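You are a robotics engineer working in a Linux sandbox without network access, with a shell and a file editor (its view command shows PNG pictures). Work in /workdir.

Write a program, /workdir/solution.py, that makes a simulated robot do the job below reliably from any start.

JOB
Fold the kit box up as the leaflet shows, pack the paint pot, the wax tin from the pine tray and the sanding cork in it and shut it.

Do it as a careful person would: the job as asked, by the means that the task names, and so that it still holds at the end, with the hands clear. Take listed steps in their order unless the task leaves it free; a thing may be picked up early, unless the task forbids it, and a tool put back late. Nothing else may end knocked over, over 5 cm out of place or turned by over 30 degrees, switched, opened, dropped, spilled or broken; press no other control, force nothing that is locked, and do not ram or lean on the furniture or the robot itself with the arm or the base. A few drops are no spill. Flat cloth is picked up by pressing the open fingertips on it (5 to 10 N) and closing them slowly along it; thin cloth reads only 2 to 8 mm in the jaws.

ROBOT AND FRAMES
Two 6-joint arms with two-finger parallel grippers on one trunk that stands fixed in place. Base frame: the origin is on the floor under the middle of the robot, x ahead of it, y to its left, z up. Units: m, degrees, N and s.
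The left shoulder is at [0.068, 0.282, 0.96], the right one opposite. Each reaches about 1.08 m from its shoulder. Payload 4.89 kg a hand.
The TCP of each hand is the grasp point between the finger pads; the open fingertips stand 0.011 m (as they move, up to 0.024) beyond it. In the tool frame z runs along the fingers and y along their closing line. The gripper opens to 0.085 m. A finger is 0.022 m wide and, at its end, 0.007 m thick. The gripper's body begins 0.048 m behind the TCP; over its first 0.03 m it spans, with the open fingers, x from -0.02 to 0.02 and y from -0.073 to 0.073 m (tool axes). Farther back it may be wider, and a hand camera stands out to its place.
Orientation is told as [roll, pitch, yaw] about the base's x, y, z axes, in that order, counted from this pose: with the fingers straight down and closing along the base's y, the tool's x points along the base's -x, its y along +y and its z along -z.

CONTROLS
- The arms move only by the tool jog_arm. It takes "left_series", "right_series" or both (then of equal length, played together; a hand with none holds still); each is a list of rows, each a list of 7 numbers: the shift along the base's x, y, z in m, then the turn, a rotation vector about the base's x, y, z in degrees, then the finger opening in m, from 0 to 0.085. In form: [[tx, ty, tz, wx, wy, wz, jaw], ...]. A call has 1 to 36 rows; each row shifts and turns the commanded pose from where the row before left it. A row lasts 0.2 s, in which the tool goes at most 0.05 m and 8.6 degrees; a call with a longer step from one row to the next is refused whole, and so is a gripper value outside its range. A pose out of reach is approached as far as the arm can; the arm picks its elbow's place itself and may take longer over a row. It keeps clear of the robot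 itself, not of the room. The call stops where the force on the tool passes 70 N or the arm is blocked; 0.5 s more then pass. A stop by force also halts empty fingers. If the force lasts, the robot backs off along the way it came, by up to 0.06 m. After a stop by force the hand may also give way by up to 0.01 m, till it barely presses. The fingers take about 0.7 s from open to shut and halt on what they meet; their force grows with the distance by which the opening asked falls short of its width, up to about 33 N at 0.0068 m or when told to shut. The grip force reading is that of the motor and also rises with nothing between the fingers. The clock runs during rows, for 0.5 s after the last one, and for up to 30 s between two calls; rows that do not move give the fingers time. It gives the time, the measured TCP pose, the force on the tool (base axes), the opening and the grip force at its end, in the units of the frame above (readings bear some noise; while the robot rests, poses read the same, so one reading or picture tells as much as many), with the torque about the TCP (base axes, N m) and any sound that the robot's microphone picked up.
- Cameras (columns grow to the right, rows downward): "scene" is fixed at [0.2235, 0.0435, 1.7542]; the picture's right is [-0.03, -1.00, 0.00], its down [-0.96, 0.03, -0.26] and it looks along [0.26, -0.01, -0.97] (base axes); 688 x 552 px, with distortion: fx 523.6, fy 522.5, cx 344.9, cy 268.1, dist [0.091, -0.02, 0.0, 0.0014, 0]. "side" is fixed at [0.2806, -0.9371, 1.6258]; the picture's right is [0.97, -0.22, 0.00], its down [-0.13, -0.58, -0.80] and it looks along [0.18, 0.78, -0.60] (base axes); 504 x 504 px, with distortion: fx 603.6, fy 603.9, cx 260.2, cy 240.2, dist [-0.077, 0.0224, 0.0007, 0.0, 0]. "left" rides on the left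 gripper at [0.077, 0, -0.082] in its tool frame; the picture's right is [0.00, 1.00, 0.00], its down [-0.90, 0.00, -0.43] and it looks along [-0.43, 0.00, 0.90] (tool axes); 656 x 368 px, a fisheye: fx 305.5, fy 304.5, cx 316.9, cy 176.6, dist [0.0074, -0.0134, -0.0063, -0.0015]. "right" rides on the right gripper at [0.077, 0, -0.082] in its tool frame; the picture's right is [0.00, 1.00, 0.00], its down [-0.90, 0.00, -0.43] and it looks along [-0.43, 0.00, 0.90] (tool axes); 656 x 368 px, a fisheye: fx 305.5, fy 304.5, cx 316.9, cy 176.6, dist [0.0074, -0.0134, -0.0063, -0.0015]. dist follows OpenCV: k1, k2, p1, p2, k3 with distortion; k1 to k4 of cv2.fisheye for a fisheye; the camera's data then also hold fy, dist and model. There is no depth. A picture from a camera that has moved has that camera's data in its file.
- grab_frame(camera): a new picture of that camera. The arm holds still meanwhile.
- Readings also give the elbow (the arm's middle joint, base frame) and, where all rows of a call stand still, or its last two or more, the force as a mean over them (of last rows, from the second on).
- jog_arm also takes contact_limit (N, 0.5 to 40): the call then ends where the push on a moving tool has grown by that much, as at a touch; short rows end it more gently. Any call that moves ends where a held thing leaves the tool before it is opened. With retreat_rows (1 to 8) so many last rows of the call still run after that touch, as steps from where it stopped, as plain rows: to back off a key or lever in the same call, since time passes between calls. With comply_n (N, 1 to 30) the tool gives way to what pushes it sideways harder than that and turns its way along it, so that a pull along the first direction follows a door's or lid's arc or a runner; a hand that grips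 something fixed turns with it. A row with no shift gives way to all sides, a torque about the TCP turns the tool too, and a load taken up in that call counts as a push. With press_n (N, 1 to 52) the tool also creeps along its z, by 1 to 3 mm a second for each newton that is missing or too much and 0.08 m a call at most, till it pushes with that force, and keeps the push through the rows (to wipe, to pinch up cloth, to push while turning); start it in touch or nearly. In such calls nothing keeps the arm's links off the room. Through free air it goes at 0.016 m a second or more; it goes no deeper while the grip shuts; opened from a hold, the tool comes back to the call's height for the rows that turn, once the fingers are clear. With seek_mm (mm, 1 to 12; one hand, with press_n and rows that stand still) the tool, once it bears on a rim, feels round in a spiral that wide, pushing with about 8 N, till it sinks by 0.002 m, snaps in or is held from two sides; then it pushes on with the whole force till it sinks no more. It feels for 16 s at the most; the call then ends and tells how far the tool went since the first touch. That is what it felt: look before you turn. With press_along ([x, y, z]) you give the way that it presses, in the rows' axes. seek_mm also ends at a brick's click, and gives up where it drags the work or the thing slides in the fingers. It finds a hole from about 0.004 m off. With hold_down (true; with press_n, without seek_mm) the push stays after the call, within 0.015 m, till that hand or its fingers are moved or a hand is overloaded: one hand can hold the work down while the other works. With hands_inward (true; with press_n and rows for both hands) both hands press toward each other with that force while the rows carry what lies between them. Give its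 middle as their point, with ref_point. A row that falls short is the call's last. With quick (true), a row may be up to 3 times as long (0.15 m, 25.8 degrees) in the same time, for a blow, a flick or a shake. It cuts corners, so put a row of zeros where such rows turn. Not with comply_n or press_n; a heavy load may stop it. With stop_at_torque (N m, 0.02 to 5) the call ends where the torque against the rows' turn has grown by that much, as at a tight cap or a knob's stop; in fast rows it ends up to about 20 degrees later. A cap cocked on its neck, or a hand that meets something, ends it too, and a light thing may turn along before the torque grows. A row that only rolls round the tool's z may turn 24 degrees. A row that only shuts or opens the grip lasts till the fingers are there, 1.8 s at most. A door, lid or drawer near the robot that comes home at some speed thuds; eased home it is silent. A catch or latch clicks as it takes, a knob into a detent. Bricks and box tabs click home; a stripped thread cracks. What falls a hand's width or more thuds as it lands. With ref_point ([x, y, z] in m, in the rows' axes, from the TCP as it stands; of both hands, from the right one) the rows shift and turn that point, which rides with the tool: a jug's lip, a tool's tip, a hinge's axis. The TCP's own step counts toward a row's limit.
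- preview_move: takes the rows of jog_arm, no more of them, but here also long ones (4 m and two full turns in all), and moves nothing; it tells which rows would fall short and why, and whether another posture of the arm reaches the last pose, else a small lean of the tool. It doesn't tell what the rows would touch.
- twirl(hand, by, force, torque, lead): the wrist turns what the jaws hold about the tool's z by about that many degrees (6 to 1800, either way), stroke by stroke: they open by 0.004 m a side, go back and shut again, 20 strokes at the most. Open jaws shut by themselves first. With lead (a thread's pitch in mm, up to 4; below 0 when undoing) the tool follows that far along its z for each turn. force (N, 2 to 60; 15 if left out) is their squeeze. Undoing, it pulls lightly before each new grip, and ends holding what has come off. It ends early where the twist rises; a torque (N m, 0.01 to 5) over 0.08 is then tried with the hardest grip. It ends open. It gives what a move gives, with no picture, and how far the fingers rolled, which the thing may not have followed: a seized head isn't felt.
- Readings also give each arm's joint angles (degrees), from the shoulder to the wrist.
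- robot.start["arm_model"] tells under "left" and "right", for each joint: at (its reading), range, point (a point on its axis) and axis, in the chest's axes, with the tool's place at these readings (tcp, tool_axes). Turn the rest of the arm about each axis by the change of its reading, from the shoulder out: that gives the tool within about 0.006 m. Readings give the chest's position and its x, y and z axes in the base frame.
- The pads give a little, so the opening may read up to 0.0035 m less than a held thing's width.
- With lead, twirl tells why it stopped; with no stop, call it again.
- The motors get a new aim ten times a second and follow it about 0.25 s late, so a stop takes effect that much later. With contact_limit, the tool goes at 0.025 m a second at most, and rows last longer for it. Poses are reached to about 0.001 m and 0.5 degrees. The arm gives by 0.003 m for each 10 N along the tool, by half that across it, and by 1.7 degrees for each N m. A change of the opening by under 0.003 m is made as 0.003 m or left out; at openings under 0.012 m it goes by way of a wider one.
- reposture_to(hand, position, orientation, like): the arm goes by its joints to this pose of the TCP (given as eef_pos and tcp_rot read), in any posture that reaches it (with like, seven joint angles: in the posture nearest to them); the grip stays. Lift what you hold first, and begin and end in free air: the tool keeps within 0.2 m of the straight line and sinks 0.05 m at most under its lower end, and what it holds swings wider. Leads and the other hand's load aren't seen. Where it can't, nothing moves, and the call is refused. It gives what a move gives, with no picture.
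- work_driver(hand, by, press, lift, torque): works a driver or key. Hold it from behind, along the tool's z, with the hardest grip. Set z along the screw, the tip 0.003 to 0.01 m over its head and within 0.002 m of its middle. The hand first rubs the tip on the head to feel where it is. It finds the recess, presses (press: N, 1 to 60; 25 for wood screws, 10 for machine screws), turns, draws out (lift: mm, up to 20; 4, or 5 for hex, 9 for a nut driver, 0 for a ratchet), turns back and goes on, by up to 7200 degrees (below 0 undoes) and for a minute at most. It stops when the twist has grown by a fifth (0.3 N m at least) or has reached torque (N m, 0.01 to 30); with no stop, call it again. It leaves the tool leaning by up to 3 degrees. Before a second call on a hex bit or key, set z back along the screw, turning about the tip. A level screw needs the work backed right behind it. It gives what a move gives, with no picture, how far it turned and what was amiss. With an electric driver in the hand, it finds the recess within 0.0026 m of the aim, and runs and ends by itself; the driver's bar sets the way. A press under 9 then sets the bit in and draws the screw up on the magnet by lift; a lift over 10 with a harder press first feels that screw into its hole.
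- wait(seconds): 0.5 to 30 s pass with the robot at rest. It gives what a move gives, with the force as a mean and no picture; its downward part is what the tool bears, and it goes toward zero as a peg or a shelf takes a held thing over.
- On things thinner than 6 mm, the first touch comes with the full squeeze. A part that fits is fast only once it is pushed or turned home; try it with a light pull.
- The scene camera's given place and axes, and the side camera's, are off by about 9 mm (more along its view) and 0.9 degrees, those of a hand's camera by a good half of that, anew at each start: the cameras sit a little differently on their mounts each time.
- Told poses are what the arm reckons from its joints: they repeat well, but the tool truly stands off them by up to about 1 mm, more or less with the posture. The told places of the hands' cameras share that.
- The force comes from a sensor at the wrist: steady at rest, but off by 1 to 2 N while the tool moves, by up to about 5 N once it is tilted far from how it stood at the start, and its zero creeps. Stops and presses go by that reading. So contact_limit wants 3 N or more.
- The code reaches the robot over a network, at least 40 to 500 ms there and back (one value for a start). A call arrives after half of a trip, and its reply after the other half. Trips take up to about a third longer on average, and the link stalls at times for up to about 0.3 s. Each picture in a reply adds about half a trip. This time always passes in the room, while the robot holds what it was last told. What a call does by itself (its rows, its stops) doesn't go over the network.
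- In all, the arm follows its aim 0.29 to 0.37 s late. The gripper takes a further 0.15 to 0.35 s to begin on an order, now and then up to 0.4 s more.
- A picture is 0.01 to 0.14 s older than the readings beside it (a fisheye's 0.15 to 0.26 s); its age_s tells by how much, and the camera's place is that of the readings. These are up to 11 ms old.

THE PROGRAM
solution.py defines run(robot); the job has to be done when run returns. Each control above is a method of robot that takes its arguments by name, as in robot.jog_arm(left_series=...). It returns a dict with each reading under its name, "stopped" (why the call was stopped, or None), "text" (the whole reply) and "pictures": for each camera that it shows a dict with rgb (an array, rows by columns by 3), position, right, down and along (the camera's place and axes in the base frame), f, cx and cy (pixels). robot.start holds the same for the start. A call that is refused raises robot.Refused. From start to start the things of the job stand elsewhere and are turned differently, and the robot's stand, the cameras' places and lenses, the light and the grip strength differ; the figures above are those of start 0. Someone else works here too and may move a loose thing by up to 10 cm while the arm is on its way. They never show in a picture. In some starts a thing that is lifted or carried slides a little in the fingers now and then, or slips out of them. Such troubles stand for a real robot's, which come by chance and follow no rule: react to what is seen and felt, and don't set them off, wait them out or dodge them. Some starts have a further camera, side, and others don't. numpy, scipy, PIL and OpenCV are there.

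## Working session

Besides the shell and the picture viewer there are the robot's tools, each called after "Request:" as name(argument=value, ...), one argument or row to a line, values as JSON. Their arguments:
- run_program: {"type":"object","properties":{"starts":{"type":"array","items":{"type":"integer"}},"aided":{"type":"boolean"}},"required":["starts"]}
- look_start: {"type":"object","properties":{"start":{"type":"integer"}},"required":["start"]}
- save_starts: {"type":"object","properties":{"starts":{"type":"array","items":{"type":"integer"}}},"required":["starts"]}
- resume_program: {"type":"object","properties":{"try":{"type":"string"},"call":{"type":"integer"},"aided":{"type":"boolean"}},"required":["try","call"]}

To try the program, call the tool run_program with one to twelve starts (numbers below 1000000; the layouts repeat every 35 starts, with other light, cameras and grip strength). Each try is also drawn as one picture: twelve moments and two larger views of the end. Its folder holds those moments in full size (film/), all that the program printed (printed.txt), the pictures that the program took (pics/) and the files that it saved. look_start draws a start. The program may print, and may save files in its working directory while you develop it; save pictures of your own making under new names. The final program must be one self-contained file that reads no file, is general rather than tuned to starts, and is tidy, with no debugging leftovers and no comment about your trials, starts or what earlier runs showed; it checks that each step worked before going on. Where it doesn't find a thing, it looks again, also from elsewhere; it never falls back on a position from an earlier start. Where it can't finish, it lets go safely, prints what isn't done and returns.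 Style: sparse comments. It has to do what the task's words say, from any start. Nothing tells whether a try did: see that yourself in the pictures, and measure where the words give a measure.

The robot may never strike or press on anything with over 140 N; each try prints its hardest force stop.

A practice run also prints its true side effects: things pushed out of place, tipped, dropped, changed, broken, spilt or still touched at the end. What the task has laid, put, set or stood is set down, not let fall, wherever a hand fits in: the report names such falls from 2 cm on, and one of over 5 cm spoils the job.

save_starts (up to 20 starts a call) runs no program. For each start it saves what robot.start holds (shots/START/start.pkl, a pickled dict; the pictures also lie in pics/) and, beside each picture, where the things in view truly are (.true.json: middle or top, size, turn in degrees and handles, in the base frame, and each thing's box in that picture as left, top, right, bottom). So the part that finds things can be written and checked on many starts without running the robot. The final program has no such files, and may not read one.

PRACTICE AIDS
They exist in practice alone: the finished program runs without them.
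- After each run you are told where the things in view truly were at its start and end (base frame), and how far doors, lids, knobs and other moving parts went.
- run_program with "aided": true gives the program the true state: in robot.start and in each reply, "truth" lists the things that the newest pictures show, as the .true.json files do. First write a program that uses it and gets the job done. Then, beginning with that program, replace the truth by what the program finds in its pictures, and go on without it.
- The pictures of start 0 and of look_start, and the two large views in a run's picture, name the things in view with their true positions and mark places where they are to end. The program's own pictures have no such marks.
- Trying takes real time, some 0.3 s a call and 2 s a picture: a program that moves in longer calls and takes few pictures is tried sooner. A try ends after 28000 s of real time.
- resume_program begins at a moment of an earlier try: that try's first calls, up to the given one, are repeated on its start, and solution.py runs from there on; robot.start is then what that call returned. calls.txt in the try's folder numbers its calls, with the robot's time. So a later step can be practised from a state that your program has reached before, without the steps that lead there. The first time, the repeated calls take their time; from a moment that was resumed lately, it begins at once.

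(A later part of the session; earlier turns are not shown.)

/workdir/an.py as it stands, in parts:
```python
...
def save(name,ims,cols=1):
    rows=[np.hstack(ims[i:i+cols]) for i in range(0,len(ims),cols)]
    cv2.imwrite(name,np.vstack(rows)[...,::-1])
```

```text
truly, parts that move: kit box left side turns from 90 (shut) to 0 (open) degrees: -0 at the start, -0 to 145.8 on the way, 89.3 at the end; kit box left back ear turns from 90 (shut) to 0 (open) degrees: 0 at the start, -18.5 to 154 on the way, 89.5 at the end; kit box left front ear turns from 90 (shut) to 0 (open) degrees: -0 at the start, -18.6 to 156.8 on the way, 89.6 at the end; kit box back wall turns from 90 (shut) to 0 (open) degrees: -0 at the start, -0.7 to 90.5 on the way, 87.7 at the end; kit box right front ear turns from 90 (shut) to 0 (open) degrees: -0 at the start, -18.9 to 155.4 on the way, 89.6 at the end; kit box front wall turns from 90 (shut) to 0 (open) degrees: -0 at the start, -0 to 90.5 on the way, 89.5 at the end; kit box wall top turns from 90 (shut) to 0 (open) degrees: -0 at the start, -0 to 89.9 on the way, 86.9 at the end; kit box inner wall turns from 90 (shut) to 0 (open) degrees: 0 at the start, 0 to 107.1 on the way, 92.3 at the end
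The box is folded, packed and shut.

start 9046: the program ran to its end; ended at 1057 s after 482 calls; force stops 0; side effects: none; picture: runs/069_start9046/film.png
truly, at the start (base frame, m): kit box middle [0.522, 0.166, 0.741], turned 9.0 degrees; paint pot middle [0.321, -0.173, 0.756], turned -79.0 degrees; kit box inside top [0.522, 0.167, 0.742], turned 9.0 degrees; wax tin middle [0.396, -0.159, 0.754], turned -79.0 degrees; sanding cork middle [0.472, -0.144, 0.754], turned -79.0 degrees; kit box back wall middle [0.508, 0.261, 0.741], turned to -0.0 degrees (shut 90.0, open 0.0); kit box right side middle [0.631, 0.183, 0.741], turned to -0.0 degrees (shut 90.0, open 0.0); kit box front wall middle [0.537, 0.071, 0.741], turned to -0.0 degrees (shut 90.0, open 0.0); kit box left side middle [0.414, 0.149, 0.741], turned to -0.0 degrees (shut 90.0, open 0.0); kit box right back ear middle [0.616, 0.277, 0.741], turned to 0.0 degrees (shut 90.0, open 0.0); kit box wall top middle [0.541, 0.043, 0.741], turned to -0.0 degrees (shut 90.0, open 0.0); kit box right front ear middle [0.646, 0.088, 0.741], turned to -0.0 degrees (shut 90.0, open 0.0); kit box left back ear middle [0.399, 0.244, 0.741], turned to 0.0 degrees (shut 90.0, open 0.0); kit box left front ear middle [0.429, 0.054, 0.741], turned to -0.0 degrees (shut 90.0, open 0.0); kit box inner wall middle [0.546, 0.015, 0.741], turned to 0.0 degrees (shut 90.0, open 0.0); kit box lid middle [0.493, 0.353, 0.741], turned to 0.0 degrees (shut 90.0, open 0.0)
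truly, at the end (base frame, m): kit box middle [0.431, 0.174, 0.741], turned -180.0 degrees; paint pot middle [0.463, 0.203, 0.754], turned -169.0 degrees; kit box inside top [0.431, 0.173, 0.742], turned -180.0 degrees; wax tin middle [0.461, 0.141, 0.752], turned -169.0 degrees; sanding cork middle [0.399, 0.174, 0.752], turned -90.0 degrees; kit box wall top middle [0.431, 0.242, 0.794], turned to 89.9 degrees (shut 90.0, open 0.0); kit box front wall middle [0.431, 0.244, 0.768], turned to 89.5 degrees (shut 90.0, open 0.0); kit box inner wall middle [0.431, 0.239, 0.768], turned to 89.3 degrees (shut 90.0, open 0.0); kit box lid flap middle [0.431, 0.236, 0.77], turned to 86.8 degrees (shut 90.0, open 0.0); kit box right front ear middle [0.376, 0.242, 0.768], turned to 89.6 degrees (shut 90.0, open 0.0); kit box left front ear middle [0.485, 0.242, 0.768], turned to 89.6 degrees (shut 90.0, open 0.0); kit box lid middle [0.431, 0.169, 0.793], turned to 93.1 degrees (shut 90.0, open 0.0); kit box right lid wing middle [0.35, 0.172, 0.773], turned to 88.0 degrees (shut 90.0, open 0.0); kit box left lid wing middle [0.511, 0.172, 0.773], turned to 88.0 degrees (shut 90.0, open 0.0); kit box right side middle [0.347, 0.174, 0.768], turned to 89.4 degrees (shut 90.0, open 0.0); kit box left side middle [0.514, 0.174, 0.768], turned to 89.4 degrees (shut 90.0, open 0.0)
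truly, parts that move: kit box back wall turns from 90 (shut) to 0 (open) degrees: -0 at the start, -1.1 to 90.5 on the way, 87.8 at the end; kit box right side turns from 90 (shut) to 0 (open) degrees: -0 at the start, -0 to 147.1 on the way, 89.4 at the end; kit box front wall turns from 90 (shut) to 0 (open) degrees: -0 at the start, -0.1 to 90.5 on the way, 89.5 at the end; kit box left side turns from 90 (shut) to 0 (open) degrees: -0 at the start, -0 to 146.2 on the way, 89.4 at the end; kit box right back ear turns from 90 (shut) to 0 (open) degrees: 0 at the start, -22.3 to 153 on the way, 89.5 at the end; kit box wall top turns from 90 (shut) to 0 (open) degrees: -0 at the start, -0 to 98.2 on the way, 89.9 at the end; kit box right front ear turns from 90 (shut) to 0 (open) degrees: -0 at the start, -22.3 to 155.3 on the way, 89.6 at the end; kit box left back ear turns from 90 (shut) to 0 (open) degrees: 0 at the start, -19.5 to 155.1 on the way, 89.5 at the end
The box is folded, packed and shut.

start 9050: the program ran to its end; ended at 913 s after 471 calls; force stops 0; side effects: none; picture: runs/069_start9050/film.png
truly, at the start (base frame, m): kit box middle [0.472, 0.131, 0.741], turned -9.0 degrees; paint pot middle [0.363, -0.113, 0.756], turned -98.0 degrees; kit box inside top [0.473, 0.132, 0.742], turned -9.0 degrees; wax tin middle [0.438, -0.124, 0.754], turned -98.0 degrees; sanding cork middle [0.515, -0.134, 0.754], turned -98.0 degrees; pine tray middle [0.44, -0.124, 0.746], turned -98.0 degrees; kit box right back ear middle [0.596, 0.207, 0.741], turned to 0.0 degrees (shut 90.0, open 0.0); kit box right side middle [0.581, 0.113, 0.741], turned to -0.0 degrees (shut 90.0, open 0.0); kit box right lid wing middle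 [0.603, 0.304, 0.741], turned to 0.0 degrees (shut 90.0, open 0.0); kit box back wall middle [0.488, 0.226, 0.741], turned to -0.0 degrees (shut 90.0, open 0.0); kit box lid middle [0.503, 0.317, 0.741], turned to 0.0 degrees (shut 90.0, open 0.0); kit box right front ear middle [0.565, 0.018, 0.741], turned to -0.0 degrees (shut 90.0, open 0.0); kit box inner wall middle [0.448, -0.021, 0.741], turned to 0.0 degrees (shut 90.0, open 0.0); kit box front wall middle [0.457, 0.036, 0.741], turned to -0.0 degrees (shut 90.0, open 0.0); kit box wall top middle [0.452, 0.007, 0.741], turned to -0.0 degrees (shut 90.0, open 0.0); kit box left back ear middle [0.38, 0.243, 0.741], turned to 0.0 degrees (shut 90.0, open 0.0)
truly, at the end (base frame, m): kit box middle [0.431, 0.174, 0.741], turned -180.0 degrees; paint pot middle [0.461, 0.203, 0.754], turned 172.0 degrees; kit box inside top [0.431, 0.173, 0.742], turned -180.0 degrees; wax tin middle [0.459, 0.143, 0.752], turned 172.0 degrees; sanding cork middle [0.396, 0.174, 0.752], turned 91.0 degrees; kit box wall top middle [0.43, 0.242, 0.794], turned to 85.7 degrees (shut 90.0, open 0.0); kit box lid flap middle [0.43, 0.235, 0.772], turned to 87.8 degrees (shut 90.0, open 0.0); kit box front wall middle [0.43, 0.244, 0.768], turned to 89.5 degrees (shut 90.0, open 0.0); kit box inner wall middle [0.43, 0.239, 0.768], turned to 93.5 degrees (shut 90.0, open 0.0); kit box left front ear middle [0.485, 0.242, 0.768], turned to 89.6 degrees (shut 90.0, open 0.0); kit box right front ear middle [0.375, 0.241, 0.768], turned to 89.6 degrees (shut 90.0, open 0.0); kit box lid middle [0.431, 0.169, 0.794], turned to 92.0 degrees (shut 90.0, open 0.0); kit box left lid wing middle [0.511, 0.173, 0.774], turned to 88.0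 degrees (shut 90.0, open 0.0); kit box right lid wing middle [0.35, 0.172, 0.774], turned to 88.0 degrees (shut 90.0, open 0.0); kit box left side middle [0.514, 0.175, 0.768], turned to 89.2 degrees (shut 90.0, open 0.0); kit box right side middle [0.347, 0.173, 0.768], turned to 89.2 degrees (shut 90.0, open 0.0)
truly, parts that move: kit box right back ear turns from 90 (shut) to 0 (open) degrees: 0 at the start, -19.8 to 154.8 on the way, 89.5 at the end; kit box right side turns from 90 (shut) to 0 (open) degrees: -0 at the start, -0 to 146.2 on the way, 89.2 at the end; kit box right lid wing turns from 90 (shut) to 0 (open) degrees: 0 at the start, 0 to 146.8 on the way, 88 at the end; kit box back wall turns from 90 (shut) to 0 (open) degrees: -0 at the start, -0.1 to 90.5 on the way, 87.7 at the end; kit box lid turns from 90 (shut) to 0 (open) degrees: 0 at the start, -3.3 to 92 on the way, 92 at the end; kit box right front ear turns from 90 (shut) to 0 (open) degrees: -0 at the start, -19.8 to 154.3 on the way, 89.6 at the end; kit box inner wall turns from 90 (shut) to 0 (open) degrees: 0 at the start, 0 to 106.6 on the way, 93.5 at the end; kit box front wall turns from 90 (shut) to 0 (open) degrees: -0 at the start, -0 to 90.5 on the way, 89.5 at the end
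The box is folded, packed and shut.

start 9053: the program ran to its end; ended at 1078 s after 517 calls; force stops 0; side effects: none; picture: runs/069_start9053/film.png
truly, at the start (base frame, m): kit box middle [0.446, 0.189, 0.741], turned 52.0 degrees; paint pot middle [0.318, -0.01, 0.756], turned -102.0 degrees; kit box inside top [0.445, 0.189, 0.742], turned 52.0 degrees; wax tin middle [0.393, -0.025, 0.754], turned -102.0 degrees; sanding cork middle [0.469, -0.04, 0.754], turned -102.0 degrees; kit box right side middle [0.513, 0.276, 0.741], turned to -0.0 degrees (shut 90.0, open 0.0); kit box right back ear middle [0.437, 0.334, 0.741], turned to 0.0 degrees (shut 90.0, open 0.0); kit box right front ear middle [0.59, 0.217, 0.741], turned to -0.0 degrees (shut 90.0, open 0.0); kit box back wall middle [0.37, 0.247, 0.741], turned to -0.0 degrees (shut 90.0, open 0.0); kit box right lid wing middle [0.355, 0.385, 0.741], turned to 0.0 degrees (shut 90.0, open 0.0); kit box lid middle [0.296, 0.304, 0.741], turned to 0.0 degrees (shut 90.0, open 0.0); kit box front wall middle [0.523, 0.13, 0.741], turned to -0.0 degrees (shut 90.0, open 0.0); pine tray middle [0.395, -0.025, 0.746], turned -102.0 degrees; kit box wall top middle [0.545, 0.112, 0.741], turned to -0.0 degrees (shut 90.0, open 0.0); kit box left front ear middle [0.456, 0.043, 0.741], turned to -0.0 degrees (shut 90.0, open 0.0); kit box inner wall middle [0.568, 0.095, 0.741], turned to 0.0 degrees (shut 90.0, open 0.0)
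truly, at the end (base frame, m): kit box middle [0.435, 0.18, 0.741], turned -180.0 degrees; paint pot middle [0.465, 0.208, 0.754], turned 170.0 degrees; kit box inside top [0.435, 0.178, 0.742], turned -180.0 degrees; wax tin middle [0.463, 0.148, 0.752], turned 170.0 degrees; sanding cork middle [0.403, 0.178, 0.752], turned 90.0 degrees; kit box wall top middle [0.434, 0.247, 0.794], turned to 86.1 degrees (shut 90.0, open 0.0); kit box lid flap middle [0.434, 0.241, 0.772], turned to 87.9 degrees (shut 90.0, open 0.0); kit box front wall middle [0.434, 0.249, 0.768], turned to 89.5 degrees (shut 90.0, open 0.0); kit box inner wall middle [0.434, 0.244, 0.768], turned to 93.1 degrees (shut 90.0, open 0.0); kit box right front ear middle [0.38, 0.247, 0.768], turned to 89.6 degrees (shut 90.0, open 0.0); kit box left front ear middle [0.489, 0.247, 0.768], turned to 89.6 degrees (shut 90.0, open 0.0); kit box lid middle [0.435, 0.174, 0.794], turned to 91.9 degrees (shut 90.0, open 0.0); kit box right lid wing middle [0.354, 0.177, 0.774], turned to 88.0 degrees (shut 90.0, open 0.0); kit box left lid wing middle [0.515, 0.178, 0.774], turned to 88.0 degrees (shut 90.0, open 0.0); kit box right side middle [0.351, 0.179, 0.768], turned to 89.2 degrees (shut 90.0, open 0.0); kit box left side middle [0.518, 0.18, 0.768], turned to 89.2 degrees (shut 90.0, open 0.0)
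truly, parts that move: kit box right side turns from 90 (shut) to 0 (open) degrees: -0 at the start, -0 to 147.1 on the way, 89.2 at the end; kit box right back ear turns from 90 (shut) to 0 (open) degrees: 0 at the start, -22.3 to 155.5 on the way, 89.5 at the end; kit box right front ear turns from 90 (shut) to 0 (open) degrees: -0 at the start, -22.4 to 154.7 on the way, 89.6 at the end; kit box back wall turns from 90 (shut) to 0 (open) degrees: -0 at the start, -0.1 to 90.5 on the way, 87.8 at the end; kit box right lid wing turns from 90 (shut) to 0 (open) degrees: 0 at the start, 0 to 145.5 on the way, 88 at the end; kit box lid turns from 90 (shut) to 0 (open) degrees: 0 at the start, -1.4 to 91.9 on the way, 91.9 at the end; kit box front wall turns from 90 (shut) to 0 (open) degrees: -0 at the start, -0 to 90.5 on the way, 89.5 at the end; kit box wall top turns from 90 (shut) to 0 (open) degrees: -0 at the start, -0 to 89.8 on the way, 86.1 at the end
The box is folded, packed and shut.

start 9055: the program ran to its end; ended at 958 s after 514 calls; force stops 0; side effects: none; picture: runs/069_start9055/film.png
truly, at the start (base frame, m): kit box middle [0.474, 0.264, 0.741], turned 30.0 degrees; paint pot middle [0.294, 0.056, 0.756], turned -163.0 degrees; kit box inside top [0.473, 0.265, 0.742], turned 30.0 degrees; wax tin middle [0.315, -0.017, 0.754], turned -163.0 degrees; sanding cork middle [0.338, -0.092, 0.754], turned -163.0 degrees; kit box right lid wing middle [0.464, 0.481, 0.741], turned to 0.0 degrees (shut 90.0, open 0.0); kit box right back ear middle [0.521, 0.402, 0.741], turned to 0.0 degrees (shut 90.0, open 0.0); kit box lid middle [0.379, 0.427, 0.741], turned to 0.0 degrees (shut 90.0, open 0.0); kit box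 back wall middle [0.426, 0.347, 0.741], turned to -0.0 degrees (shut 90.0, open 0.0); kit box right side middle [0.569, 0.319, 0.741], turned to -0.0 degrees (shut 90.0, open 0.0); kit box lid flap middle [0.334, 0.503, 0.741], turned to 0.0 degrees (shut 90.0, open 0.0); kit box inner wall middle [0.551, 0.131, 0.741], turned to 0.0 degrees (shut 90.0, open 0.0); kit box wall top middle [0.537, 0.156, 0.741], turned to -0.0 degrees (shut 90.0, open 0.0); kit box left lid wing middle [0.291, 0.379, 0.741], turned to 0.0 degrees (shut 90.0, open 0.0); kit box left front ear middle [0.428, 0.125, 0.741], turned to -0.0 degrees (shut 90.0, open 0.0); pine tray middle [0.316, -0.019, 0.746], turned -163.0 degrees
truly, at the end (base frame, m): kit box middle [0.441, 0.174, 0.741], turned -180.0 degrees; paint pot middle [0.473, 0.203, 0.754], turned 144.0 degrees; kit box inside top [0.441, 0.173, 0.742], turned -180.0 degrees; wax tin middle [0.472, 0.142, 0.752], turned 149.0 degrees; sanding cork middle [0.409, 0.173, 0.752], turned 90.0 degrees; kit box wall top middle [0.441, 0.242, 0.794], turned to 87.2 degrees (shut 90.0, open 0.0); kit box front wall middle [0.441, 0.244, 0.768], turned to 89.5 degrees (shut 90.0, open 0.0); kit box lid flap middle [0.441, 0.235, 0.77], turned to 87.1 degrees (shut 90.0, open 0.0); kit box inner wall middle [0.441, 0.239, 0.768], turned to 92.0 degrees (shut 90.0, open 0.0); kit box right front ear middle [0.386, 0.241, 0.768], turned to 89.6 degrees (shut 90.0, open 0.0); kit box left front ear middle [0.495, 0.242, 0.768], turned to 89.6 degrees (shut 90.0, open 0.0); kit box lid middle [0.441, 0.169, 0.793], turned to 92.7 degrees (shut 90.0, open 0.0); kit box right lid wing middle [0.36, 0.172, 0.773], turned to 88.0 degrees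 (shut 90.0, open 0.0); kit box right side middle [0.357, 0.174, 0.768], turned to 89.3 degrees (shut 90.0, open 0.0); kit box left side middle [0.525, 0.175, 0.768], turned to 89.3 degrees (shut 90.0, open 0.0); kit box back wall middle [0.441, 0.104, 0.768], turned to 87.7 degrees (shut 90.0, open 0.0)
truly, parts that move: kit box right lid wing turns from 90 (shut) to 0 (open) degrees: 0 at the start, 0 to 147.5 on the way, 88 at the end; kit box right back ear turns from 90 (shut) to 0 (open) degrees: 0 at the start, -18.8 to 152.9 on the way, 89.5 at the end; kit box lid turns from 90 (shut) to 0 (open) degrees: 0 at the start, -2.3 to 92.7 on the way, 92.7 at the end; kit box back wall turns from 90 (shut) to 0 (open) degrees: -0 at the start, -0.8 to 90.5 on the way, 87.7 at the end; kit box right side turns from 90 (shut) to 0 (open) degrees: -0 at the start, -0 to 145.9 on the way, 89.3 at the end; kit box lid flap turns from 90 (shut) to 0 (open) degrees: 0 at the start, 0 to 109.7 on the way, 87.1 at the end; kit box inner wall turns from 90 (shut) to 0 (open) degrees: 0 at the start, 0 to 106.4 on the way, 92 at the end; kit box wall top turns from 90 (shut) to 0 (open) degrees: -0 at the start, -0 to 98 on the way, 87.2 at the end
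The box is folded, packed and shut.

start 9057: the program ran to its end; ended at 1017 s after 471 calls; force stops 0; side effects: none; picture: runs/069_start9057/film.png
truly, at the start (base frame, m): kit box middle [0.487, 0.224, 0.741], turned -101.0 degrees; paint pot middle [0.281, -0.187, 0.756], turned -66.0 degrees; kit box inside top [0.488, 0.223, 0.742], turned -101.0 degrees; wax tin middle [0.35, -0.157, 0.754], turned -66.0 degrees; sanding cork middle [0.422, -0.125, 0.754], turned -66.0 degrees; kit box left back ear middle [0.601, 0.314, 0.741], turned to 0.0 degrees (shut 90.0, open 0.0); kit box back wall middle [0.582, 0.206, 0.741], turned to -0.0 degrees (shut 90.0, open 0.0); kit box left lid wing middle [0.695, 0.287, 0.741], turned to 0.0 degrees (shut 90.0, open 0.0); kit box lid middle [0.673, 0.189, 0.741], turned to 0.0 degrees (shut 90.0, open 0.0); kit box left side middle [0.507, 0.332, 0.741], turned to -0.0 degrees (shut 90.0, open 0.0); box leaflet middle [0.873, -0.003, 0.873], turned -95.0 degrees; kit box lid flap middle [0.759, 0.172, 0.741], turned to 0.0 degrees (shut 90.0, open 0.0); kit box right lid wing middle [0.657, 0.09, 0.741], turned to 0.0 degrees (shut 90.0, open 0.0); kit box right back ear middle [0.561, 0.098, 0.741], turned to 0.0 degrees (shut 90.0, open 0.0); kit box right side middle [0.467, 0.115, 0.741], turned to -0.0 degrees (shut 90.0, open 0.0); yellow t-shirt middle [0.889, 0.306, 0.775], its own corners (two of the hem, then the upper outer ends) [[0.913, 0.246, 0.741], [0.866, 0.297, 0.741], [0.9, 0.412, 0.741], [0.928, 0.33, 0.741]], the middle of its top edge [0.91, 0.322, 0.817], 17% lying open
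truly, at the end (base frame, m): kit box middle [0.432, 0.174, 0.741], turned 180.0 degrees; paint pot middle [0.464, 0.202, 0.754], turned -156.0 degrees; kit box inside top [0.432, 0.173, 0.742], turned 180.0 degrees; wax tin middle [0.459, 0.141, 0.752], turned -156.0 degrees; sanding cork middle [0.401, 0.174, 0.752], turned -90.0 degrees; kit box wall top middle [0.432, 0.242, 0.794], turned to 88.0 degrees (shut 90.0, open 0.0); kit box front wall middle [0.432, 0.244, 0.768], turned to 89.5 degrees (shut 90.0, open 0.0); kit box inner wall middle [0.432, 0.239, 0.768], turned to 91.3 degrees (shut 90.0, open 0.0); kit box lid flap middle [0.432, 0.235, 0.77], turned to 86.8 degrees (shut 90.0, open 0.0); kit box right front ear middle [0.377, 0.242, 0.768], turned to 89.6 degrees (shut 90.0, open 0.0); kit box left front ear middle [0.486, 0.242, 0.768], turned to 89.6 degrees (shut 90.0, open 0.0); kit box lid middle [0.432, 0.169, 0.793], turned to 93.1 degrees (shut 90.0, open 0.0); kit box right lid wing middle [0.351, 0.172, 0.773], turned to 88.0 degrees (shut 90.0, open 0.0); kit box left lid wing middle [0.512, 0.172, 0.773], turned to 88.0 degrees (shut 90.0, open 0.0); kit box right side middle [0.348, 0.174, 0.768], turned to 89.4 degrees (shut 90.0, open 0.0); kit box left side middle [0.515, 0.174, 0.768], turned to 89.4 degrees (shut 90.0, open 0.0)
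truly, parts that move: kit box left back ear turns from 90 (shut) to 0 (open) degrees: 0 at the start, -20.5 to 156.4 on the way, 89.5 at the end; kit box back wall turns from 90 (shut) to 0 (open) degrees: -0 at the start, -0.3 to 90.5 on the way, 87.8 at the end; kit box left lid wing turns from 90 (shut) to 0 (open) degrees: 0 at the start, 0 to 145.7 on the way, 88 at the end; kit box lid turns from 90 (shut) to 0 (open) degrees: 0 at the start, -2.8 to 93.1 on the way, 93.1 at the end; kit box left side turns from 90 (shut) to 0 (open) degrees: -0 at the start, -0 to 146.5 on the way, 89.4 at the end; kit box lid flap turns from 90 (shut) to 0 (open) degrees: 0 at the start, 0 to 109.9 on the way, 86.8 at the end; kit box right lid wing turns from 90 (shut) to 0 (open) degrees: 0 at the start, 0 to 147.8 on the way, 88 at the end; kit box right back ear turns from 90 (shut) to 0 (open) degrees: 0 at the start, -23 to 155.1 on the way, 89.5 at the end
The box is folded, packed and shut.

start 9061: the program ran to its end; ended at 1003 s after 466 calls; force stops 0; side effects: none; picture: runs/069_start9061/film.png
truly, at the start (base frame, m): kit box middle [0.441, 0.162, 0.741], turned -80.0 degrees; paint pot middle [0.32, -0.151, 0.756], turned -71.0 degrees; kit box inside top [0.442, 0.162, 0.742], turned -80.0 degrees; wax tin middle [0.392, -0.126, 0.754], turned -71.0 degrees; sanding cork middle [0.466, -0.101, 0.754], turned -71.0 degrees; kit box left lid wing middle [0.613, 0.294, 0.741], turned to 0.0 degrees (shut 90.0, open 0.0); kit box left back ear middle [0.516, 0.286, 0.741], turned to 0.0 degrees (shut 90.0, open 0.0); kit box lid middle [0.627, 0.195, 0.741], turned to 0.0 degrees (shut 90.0, open 0.0); kit box back wall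 middle [0.536, 0.179, 0.741], turned to -0.0 degrees (shut 90.0, open 0.0); kit box lid flap middle [0.714, 0.21, 0.741], turned to 0.0 degrees (shut 90.0, open 0.0); kit box left side middle [0.422, 0.27, 0.741], turned to -0.0 degrees (shut 90.0, open 0.0); kit box right lid wing middle [0.648, 0.097, 0.741], turned to 0.0 degrees (shut 90.0, open 0.0); kit box right back ear middle [0.554, 0.07, 0.741], turned to 0.0 degrees (shut 90.0, open 0.0); kit box right side middle [0.46, 0.053, 0.741], turned to -0.0 degrees (shut 90.0, open 0.0); pine tray middle [0.394, -0.126, 0.746], turned -71.0 degrees; kit box left front ear middle [0.327, 0.253, 0.741], turned to -0.0 degrees (shut 90.0, open 0.0)
truly, at the end (base frame, m): kit box middle [0.433, 0.175, 0.741], turned 180.0 degrees; paint pot middle [0.467, 0.203, 0.754], turned -161.0 degrees; kit box inside top [0.433, 0.174, 0.742], turned 180.0 degrees; wax tin middle [0.462, 0.143, 0.752], turned -161.0 degrees; sanding cork middle [0.402, 0.175, 0.752], turned -91.0 degrees; kit box wall top middle [0.433, 0.242, 0.794], turned to 87.1 degrees (shut 90.0, open 0.0); kit box front wall middle [0.433, 0.245, 0.768], turned to 89.5 degrees (shut 90.0, open 0.0); kit box inner wall middle [0.433, 0.239, 0.768], turned to 92.1 degrees (shut 90.0, open 0.0); kit box lid flap middle [0.433, 0.236, 0.769], turned to 86.9 degrees (shut 90.0, open 0.0); kit box right front ear middle [0.379, 0.242, 0.768], turned to 89.6 degrees (shut 90.0, open 0.0); kit box lid middle [0.433, 0.169, 0.793], turned to 93.0 degrees (shut 90.0, open 0.0); kit box right lid wing middle [0.353, 0.173, 0.772], turned to 88.2 degrees (shut 90.0, open 0.0); kit box left lid wing middle [0.514, 0.172, 0.772], turned to 88.0 degrees (shut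 90.0, open 0.0); kit box right side middle [0.349, 0.175, 0.768], turned to 89.4 degrees (shut 90.0, open 0.0); kit box left side middle [0.517, 0.175, 0.768], turned to 89.4 degrees (shut 90.0, open 0.0); kit box back wall middle [0.433, 0.104, 0.768], turned to 88.0 degrees (shut 90.0, open 0.0)
truly, parts that move: kit box left lid wing turns from 90 (shut) to 0 (open) degrees: 0 at the start, 0 to 146.9 on the way, 88 at the end; kit box left back ear turns from 90 (shut) to 0 (open) degrees: 0 at the start, -21.8 to 154.8 on the way, 89.5 at the end; kit box lid turns from 90 (shut) to 0 (open) degrees: 0 at the start, -2.7 to 93 on the way, 93 at the end; kit box back wall turns from 90 (shut) to 0 (open) degrees: -0 at the start, -0.7 to 90.5 on the way, 88 at the end; kit box lid flap turns from 90 (shut) to 0 (open) degrees: 0 at the start, 0 to 109.8 on the way, 86.9 at the end; kit box left side turns from 90 (shut) to 0 (open) degrees: -0 at the start, -0 to 146.9 on the way, 89.4 at the end; kit box right lid wing turns from 90 (shut) to 0 (open) degrees: 0 at the start, 0 to 149.8 on the way, 88.2 at the end; kit box right back ear turns from 90 (shut) to 0 (open) degrees: 0 at the start, -22.4 to 154.6 on the way, 89.5 at the end
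The box is folded, packed and shut.
```

```bash
cd /workdir; cmp solution.py final_069.py && for d in runs/069_start*; do echo "== $d"; cat $d/printed.txt; done; ls runs/069_start9044 runs/069_start9044/film; ls runs/069_start9044/pics | tail -30
```

```text
== runs/069_start9031
The box is folded, packed and shut.
== runs/069_start9032
The box is folded, packed and shut.
== runs/069_start9036
The box is folded, packed and shut.
== runs/069_start9039
The box is folded, packed and shut.
== runs/069_start9042
The box is folded, packed and shut.
== runs/069_start9044
The box is folded, packed and shut.
== runs/069_start9046
The box is folded, packed and shut.
== runs/069_start9050
The box is folded, packed and shut.
== runs/069_start9053
The box is folded, packed and shut.
== runs/069_start9055
The box is folded, packed and shut.
== runs/069_start9057
The box is folded, packed and shut.
== runs/069_start9061
The box is folded, packed and shut.
runs/069_start9044:
calls.txt
film
film.png
pics
printed.txt
solution.py

runs/069_start9044/film:
00_0s.png
01_35s.png
02_86s.png
03_125s.png
04_205s.png
05_274s.png
06_427s.png
07_566s.png
08_673s.png
09_792s.png
10_977s.png
11_1099s.png
468_right.json
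468_right.png
475_right.json
475_right.png
479_right.json
479_right.png
483_right.json
483_right.png
489_right.json
489_right.png
496_right.json
496_right.png
500_right.json
500_right.png
503_right.json
503_right.png
510_right.json
510_right.png
517_right.json
517_right.png
519_scene.json
519_scene.png
523_left.json
523_left.png
533_left.json
533_left.png
537_left.json
537_left.png
559_left.json
559_left.png
```

View /workdir/runs/069_start9044/film.png

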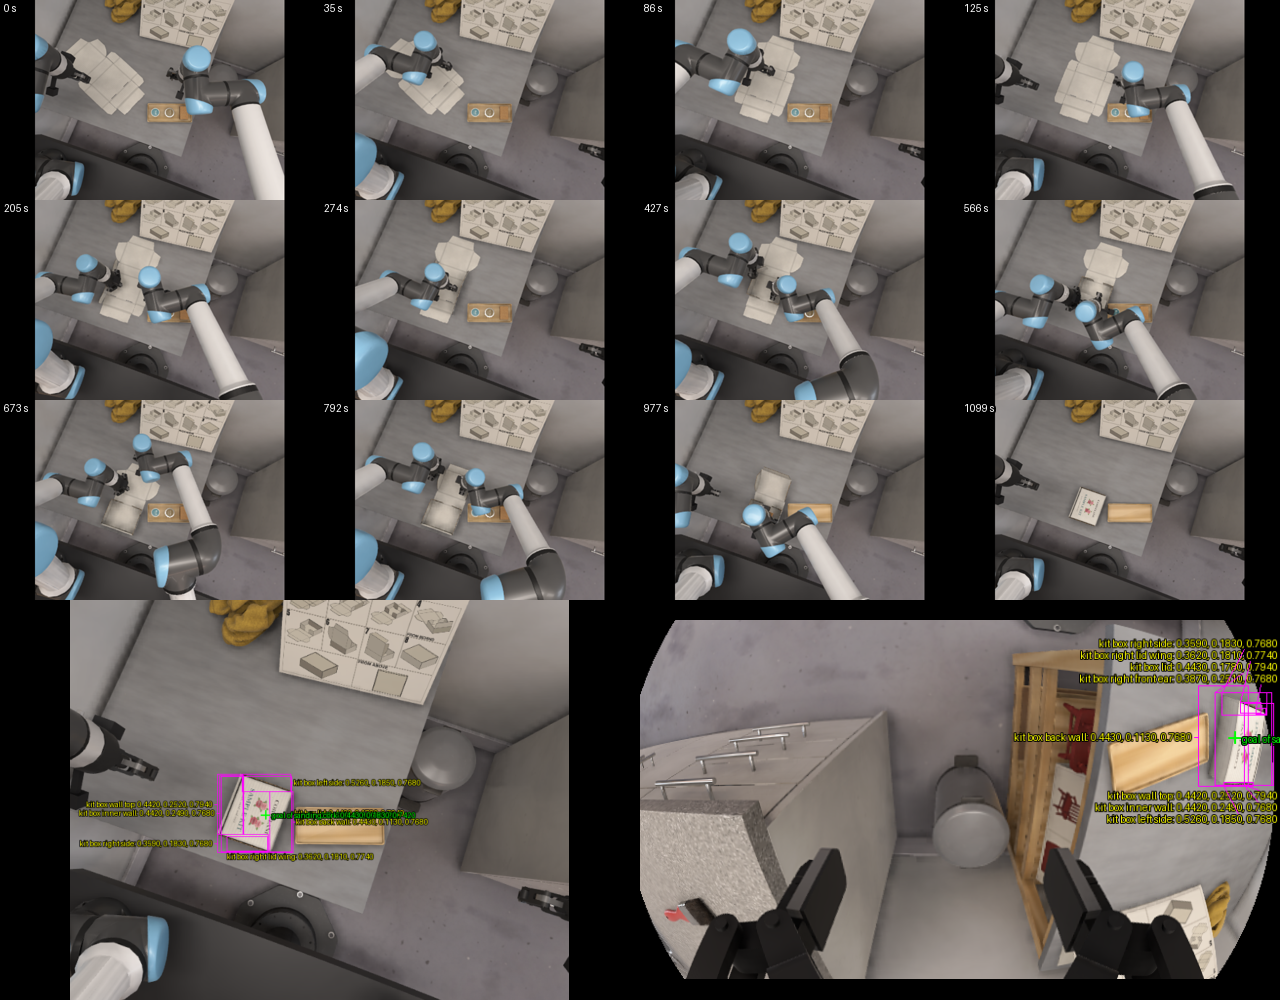

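```bash
cd /workdir && python3 - <<'E'
from PIL import Image, ImageDraw
d='runs/069_start9044/pics/'
names=['517_right','519_scene','523_left','533_left','537_left','559_left']
W,H=656,368
im=Image.new('RGB',(2*W,3*H))
for i,n in enumerate(names):
    p=Image.open(d+n+'.png').convert('RGB')
    if 'scene' in n:
        p=p.crop((130,220,458,404)).resize((W,H),Image.LANCZOS)
    ImageDraw.Draw(p).text((5,5),n,fill=(255,255,0))
    im.paste(p,((i%2)*W,(i//2)*H))
im.save('chk_9044.png')
E
```

```text
(no output)
```

View /workdir/chk_9044.png

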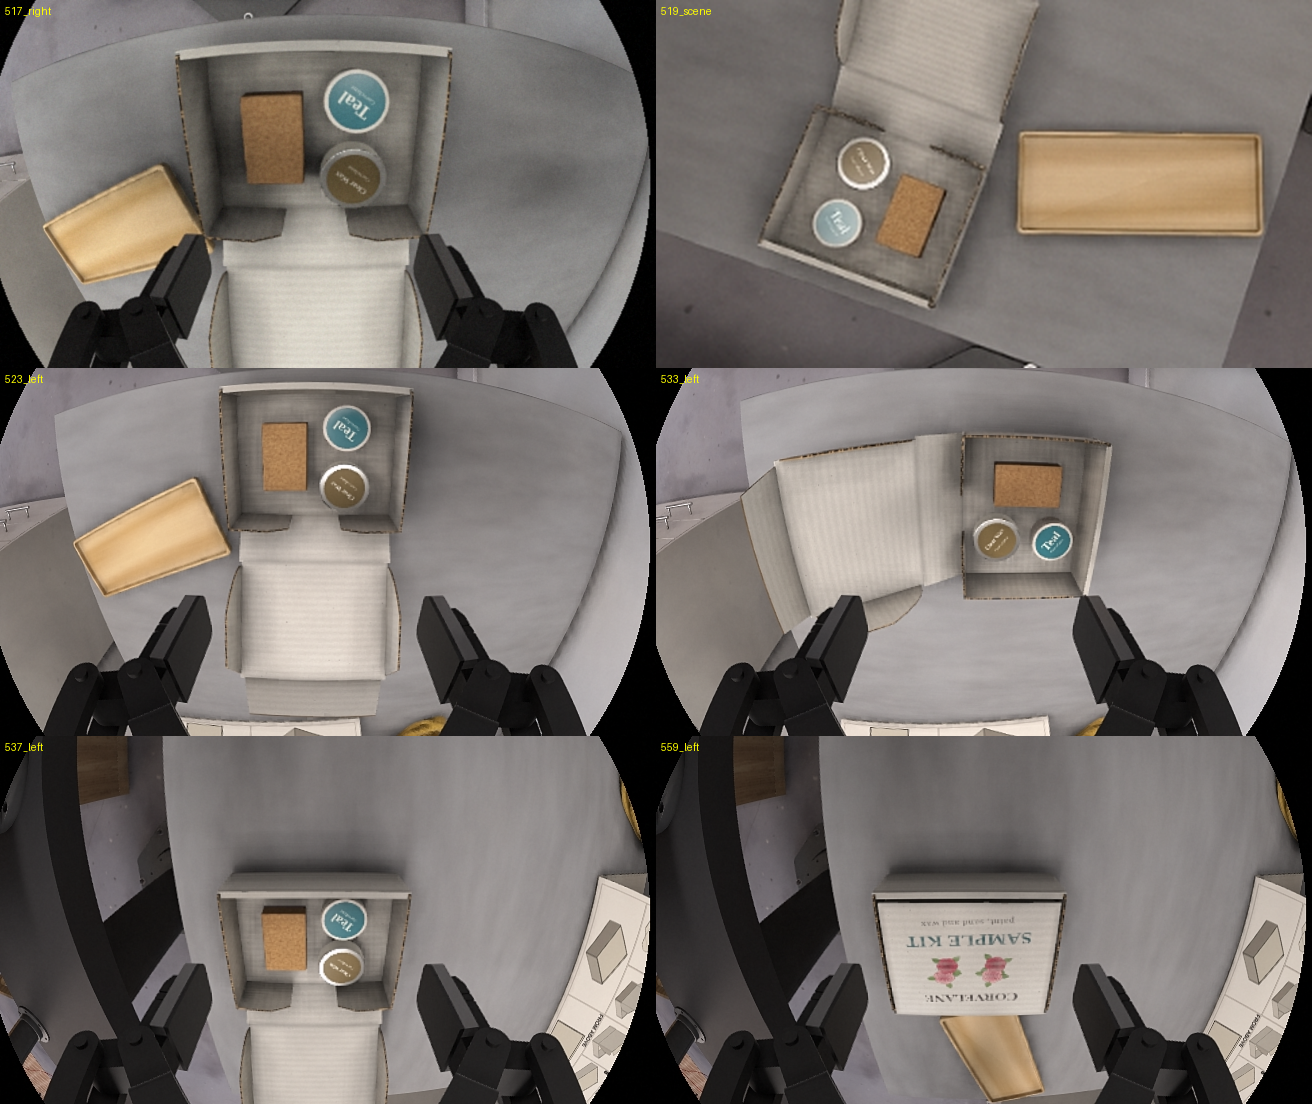

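```bash
cd /workdir && cmp solution.py runs/069_start9044/solution.py && echo same && grep -n "#" solution.py | head -60; grep -nE "open\(|pickle|np\.load|imread|imwrite|truth|\.save\(" solution.py; head -5 runs/069_start9044/calls.txt; tail -3 runs/069_start9044/calls.txt; for d in runs/069_start*; do echo "$d $(grep -ciE 'slip|left the tool|thud|drop|fell' $d/calls.txt)"; done; grep -n "def run" -A45 solution.py; grep -n "def pack" -A75 solution.py
python3 - <<'E'
from PIL import Image, ImageDraw
import glob
ds=sorted(glob.glob('runs/069_start*'))
W,H=328,230
im=Image.new('RGB',(4*W,6*H))
for i,d in enumerate(ds):
    L=sorted(glob.glob(d+'/pics/*_left.png'))
    for k,f in enumerate(L[-2:]):
        p=Image.open(f).convert('RGB').crop((150,110,478,340))
        ImageDraw.Draw(p).text((5,5),d[-4:]+' '+f.split('/')[-1],fill=(255,255,0))
        j=2*i+k
        im.paste(p,((j%4)*W,(j//4)*H))
im.save('chk_all.png')
E
```

```text
same
61:# ---------------------------------------------------------------- the box's cutting pattern
175:# ---------------------------------------------------------------- pictures
409:# ---------------------------------------------------------------- the table and the tray
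501:# ---------------------------------------------------------------- the things to pack
551:# ---------------------------------------------------------------- the arms
697:# ---------------------------------------------------------------- shapes that the fingers follow
769:# ---------------------------------------------------------------- the job
802:    # ------------------------------------------------------------ looking
899:    # ------------------------------------------------------------ placing and holding the box
998:    # ------------------------------------------------------------ folding
1274:    # ------------------------------------------------------------ packing
1392:    # ------------------------------------------------------------ shutting
1438:    # ------------------------------------------------------------ after trouble
1 3.7 s jog_arm
2 4.0 s grab_frame
3 6.5 s jog_arm
4 8.3 s jog_arm
5 9.6 s wait
504 1093.4 s wait
505 1093.8 s grab_frame
506 1098.7 s jog_arm
runs/069_start9031 0
runs/069_start9032 0
runs/069_start9036 0
runs/069_start9039 0
runs/069_start9042 0
runs/069_start9044 0
runs/069_start9046 0
runs/069_start9050 0
runs/069_start9053 0
runs/069_start9055 0
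runs/069_start9057 0
runs/069_start9061 0
1462:def run(robot):
1463-    job = Job(robot)
1464-    steps = [('finding the box', job.survey), ('laying it out', job.lay_out), ('raising the sides', job.raise_sides),
1465-             ('turning the ears in', job.turn_ears_in), ('locking the front wall', job.lock_front),
1466-             ('folding the flap and wings', job.crease_lid), ('raising the back wall', job.raise_back),
1467-             ('packing', job.pack), ('shutting the lid', job.shut)]
1468-    for i, (what, step) in enumerate(steps):
1469-        for attempt in range(4):
1470-            try:
1471-                if attempt:
1472-                    job.recover()
1473-                step()
1474-                break
1475-            except Trouble as trouble:
1476-                print(f'Trouble with {what}: {trouble}')
1477-        else:
1478-            try:
1479-                job.let_go()
1480-            except Trouble as trouble:
1481-                print(f'Trouble with letting go: {trouble}')
1482-            print('Not done: ' + ', '.join(name for name, _ in steps[i:]) + '.')
1483-            return
1484-    print('The box is folded, packed and shut.')
1381:    def pack(self):
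1382-        self.stand_by('left')
1383-        for item in ITEMS:
1384-            for _ in range(6):
1385-                if item in self.places and self.in_box(self.places[item]) and self.is_packed(item):
1386-                    break
1387-                if self.pick(item, *self.search_item(item)):
1388-                    self.carry(item)
1389-            else:
1390-                raise Trouble(f'the {item.name} is not packed')
1391-
1392-    # ------------------------------------------------------------ shutting
1393-
1394-    def lid_slope(self):
1395-        arms = self.arms
1396-        arms.rise('left', 170)
1397-        arms.move('left', [(V(-90, 0, 200), tool(), 85)])
1398-        self.look('left', {'lid': span(16, 184, 1), 'flap': span(36, 100, 2)})
1399-        return self.box.bends['back wall'] + self.box.bends['lid']
1400-
1401-    def shut(self):
1402-        """Pushes the lid over from behind while the other hand first steadies the box, then guides the flap in."""
1403-        arms = self.arms
1404-        if self.box.bends['back wall'] < 70:
1405-            self.place((max(430, self.table.front + 110), 175), -90, [(135, -85), (135, 85)], self.tow)
1406-        for _ in range(4):
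1407-            slope = self.lid_slope()
1408-            if slope > 176:
1409-                return self.park()
1410-            first = np.clip(slope - 6, 25, 150)
1411-            tip, R, _ = behind_lid(first)
1412-            arms.rise('right', 200)
1413-            if slope < 137:
1414-                steady = tool(180, 30)
1415-                arms.move('left', [(V(-90, 0, 120), steady, 70), (V(-67, 0, 64), steady, 70)])
1416-                arms.press('left', [(V(-67, 0, 64), steady, 70)] * 5, 18)
1417-                arms.move('right', [(V(tip[0] + 50, 0, 200), R, 0), (tip + (50, 0, 50), R, 0), (tip + 25 * X, R, 0)])
1418-                arms.move('right', [behind_lid(angle) for angle in span(first, 137, 5)], 20)
1419-                arms.move('left', [(V(-78, 0, 68), steady, 70), (V(-125, 0, 100), steady, 70)])
1420-            else:
1421-                arms.move('right', [(tip + (40, 0, 110), R, 0), (tip + (10, 0, 20), R, 0)])
1422-            arms.move('left', [(V(-135, 0, 140), tool(), 0)])
1423-            arms.move('right', [behind_lid(angle) for angle in span(max(first, 137), 150, 3)], 8)
1424-            tip, R, _ = on_flap(150, 40, 5)
1425-            arms.move('left', [(tip + (-3, 0, 18), R, 0)])
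1426-            arms.move('left', [on_flap(150, bend, 5) for bend in span(40, 112, 6)], 6)
1427-            slopes = span(150, 168, 2)
1428-            guiding = [on_flap(angle, np.interp(angle, (158, 168), (112, 104)), 5 + (angle - 150) / 2) for angle in slopes]
1429-            arms.go({'left': guiding, 'right': [behind_lid(angle) for angle in slopes]}, 3)
1430-            arms.move('left', [arms.here('left', (-35, 0, 10))], 8)
1431-            arms.move('right', [behind_lid(angle) for angle in span(168, 182, 2)], 3)
1432-            arms.wait(10)
1433-            arms.move('right', [arms.here('right', (4, 0, 12))], 4)
1434-            arms.move('right', [arms.here('right', (120, 0, 110))])
1435-            self.expect({'back wall': UPRIGHT, 'lid': 91, 'flap': 88})
1436-        raise Trouble('the lid does not stay shut')
1437-
1438-    # ------------------------------------------------------------ after trouble
1439-
1440-    def let_go(self):
1441-        """Opens a pinch, draws both hands straight back, the one that holds down last, and parks them."""
1442-        arms = self.arms
1443-        for hand in sorted(HANDS, key=lambda hand: arms.force(hand)[2]):
1444-            arms.resync(hand)
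1445-            jaw = arms.opening(hand)
1446-            if jaw > 0.7:
1447-                arms.move(hand, [arms.here(hand, jaw=60 if jaw < 25 else min(jaw + 14, 85))] * 6)
1448-            tip, R, jaw = arms.here(hand)
1449-            with suppress(Trouble):
1450-                arms.move(hand, [(tip - 50 * R[:, 2], R, jaw)], 10)
1451-        self.park()
1452-
1453-    def recover(self):
1454-        self.let_go()
1455-        known = self.box
1456-        try:
```

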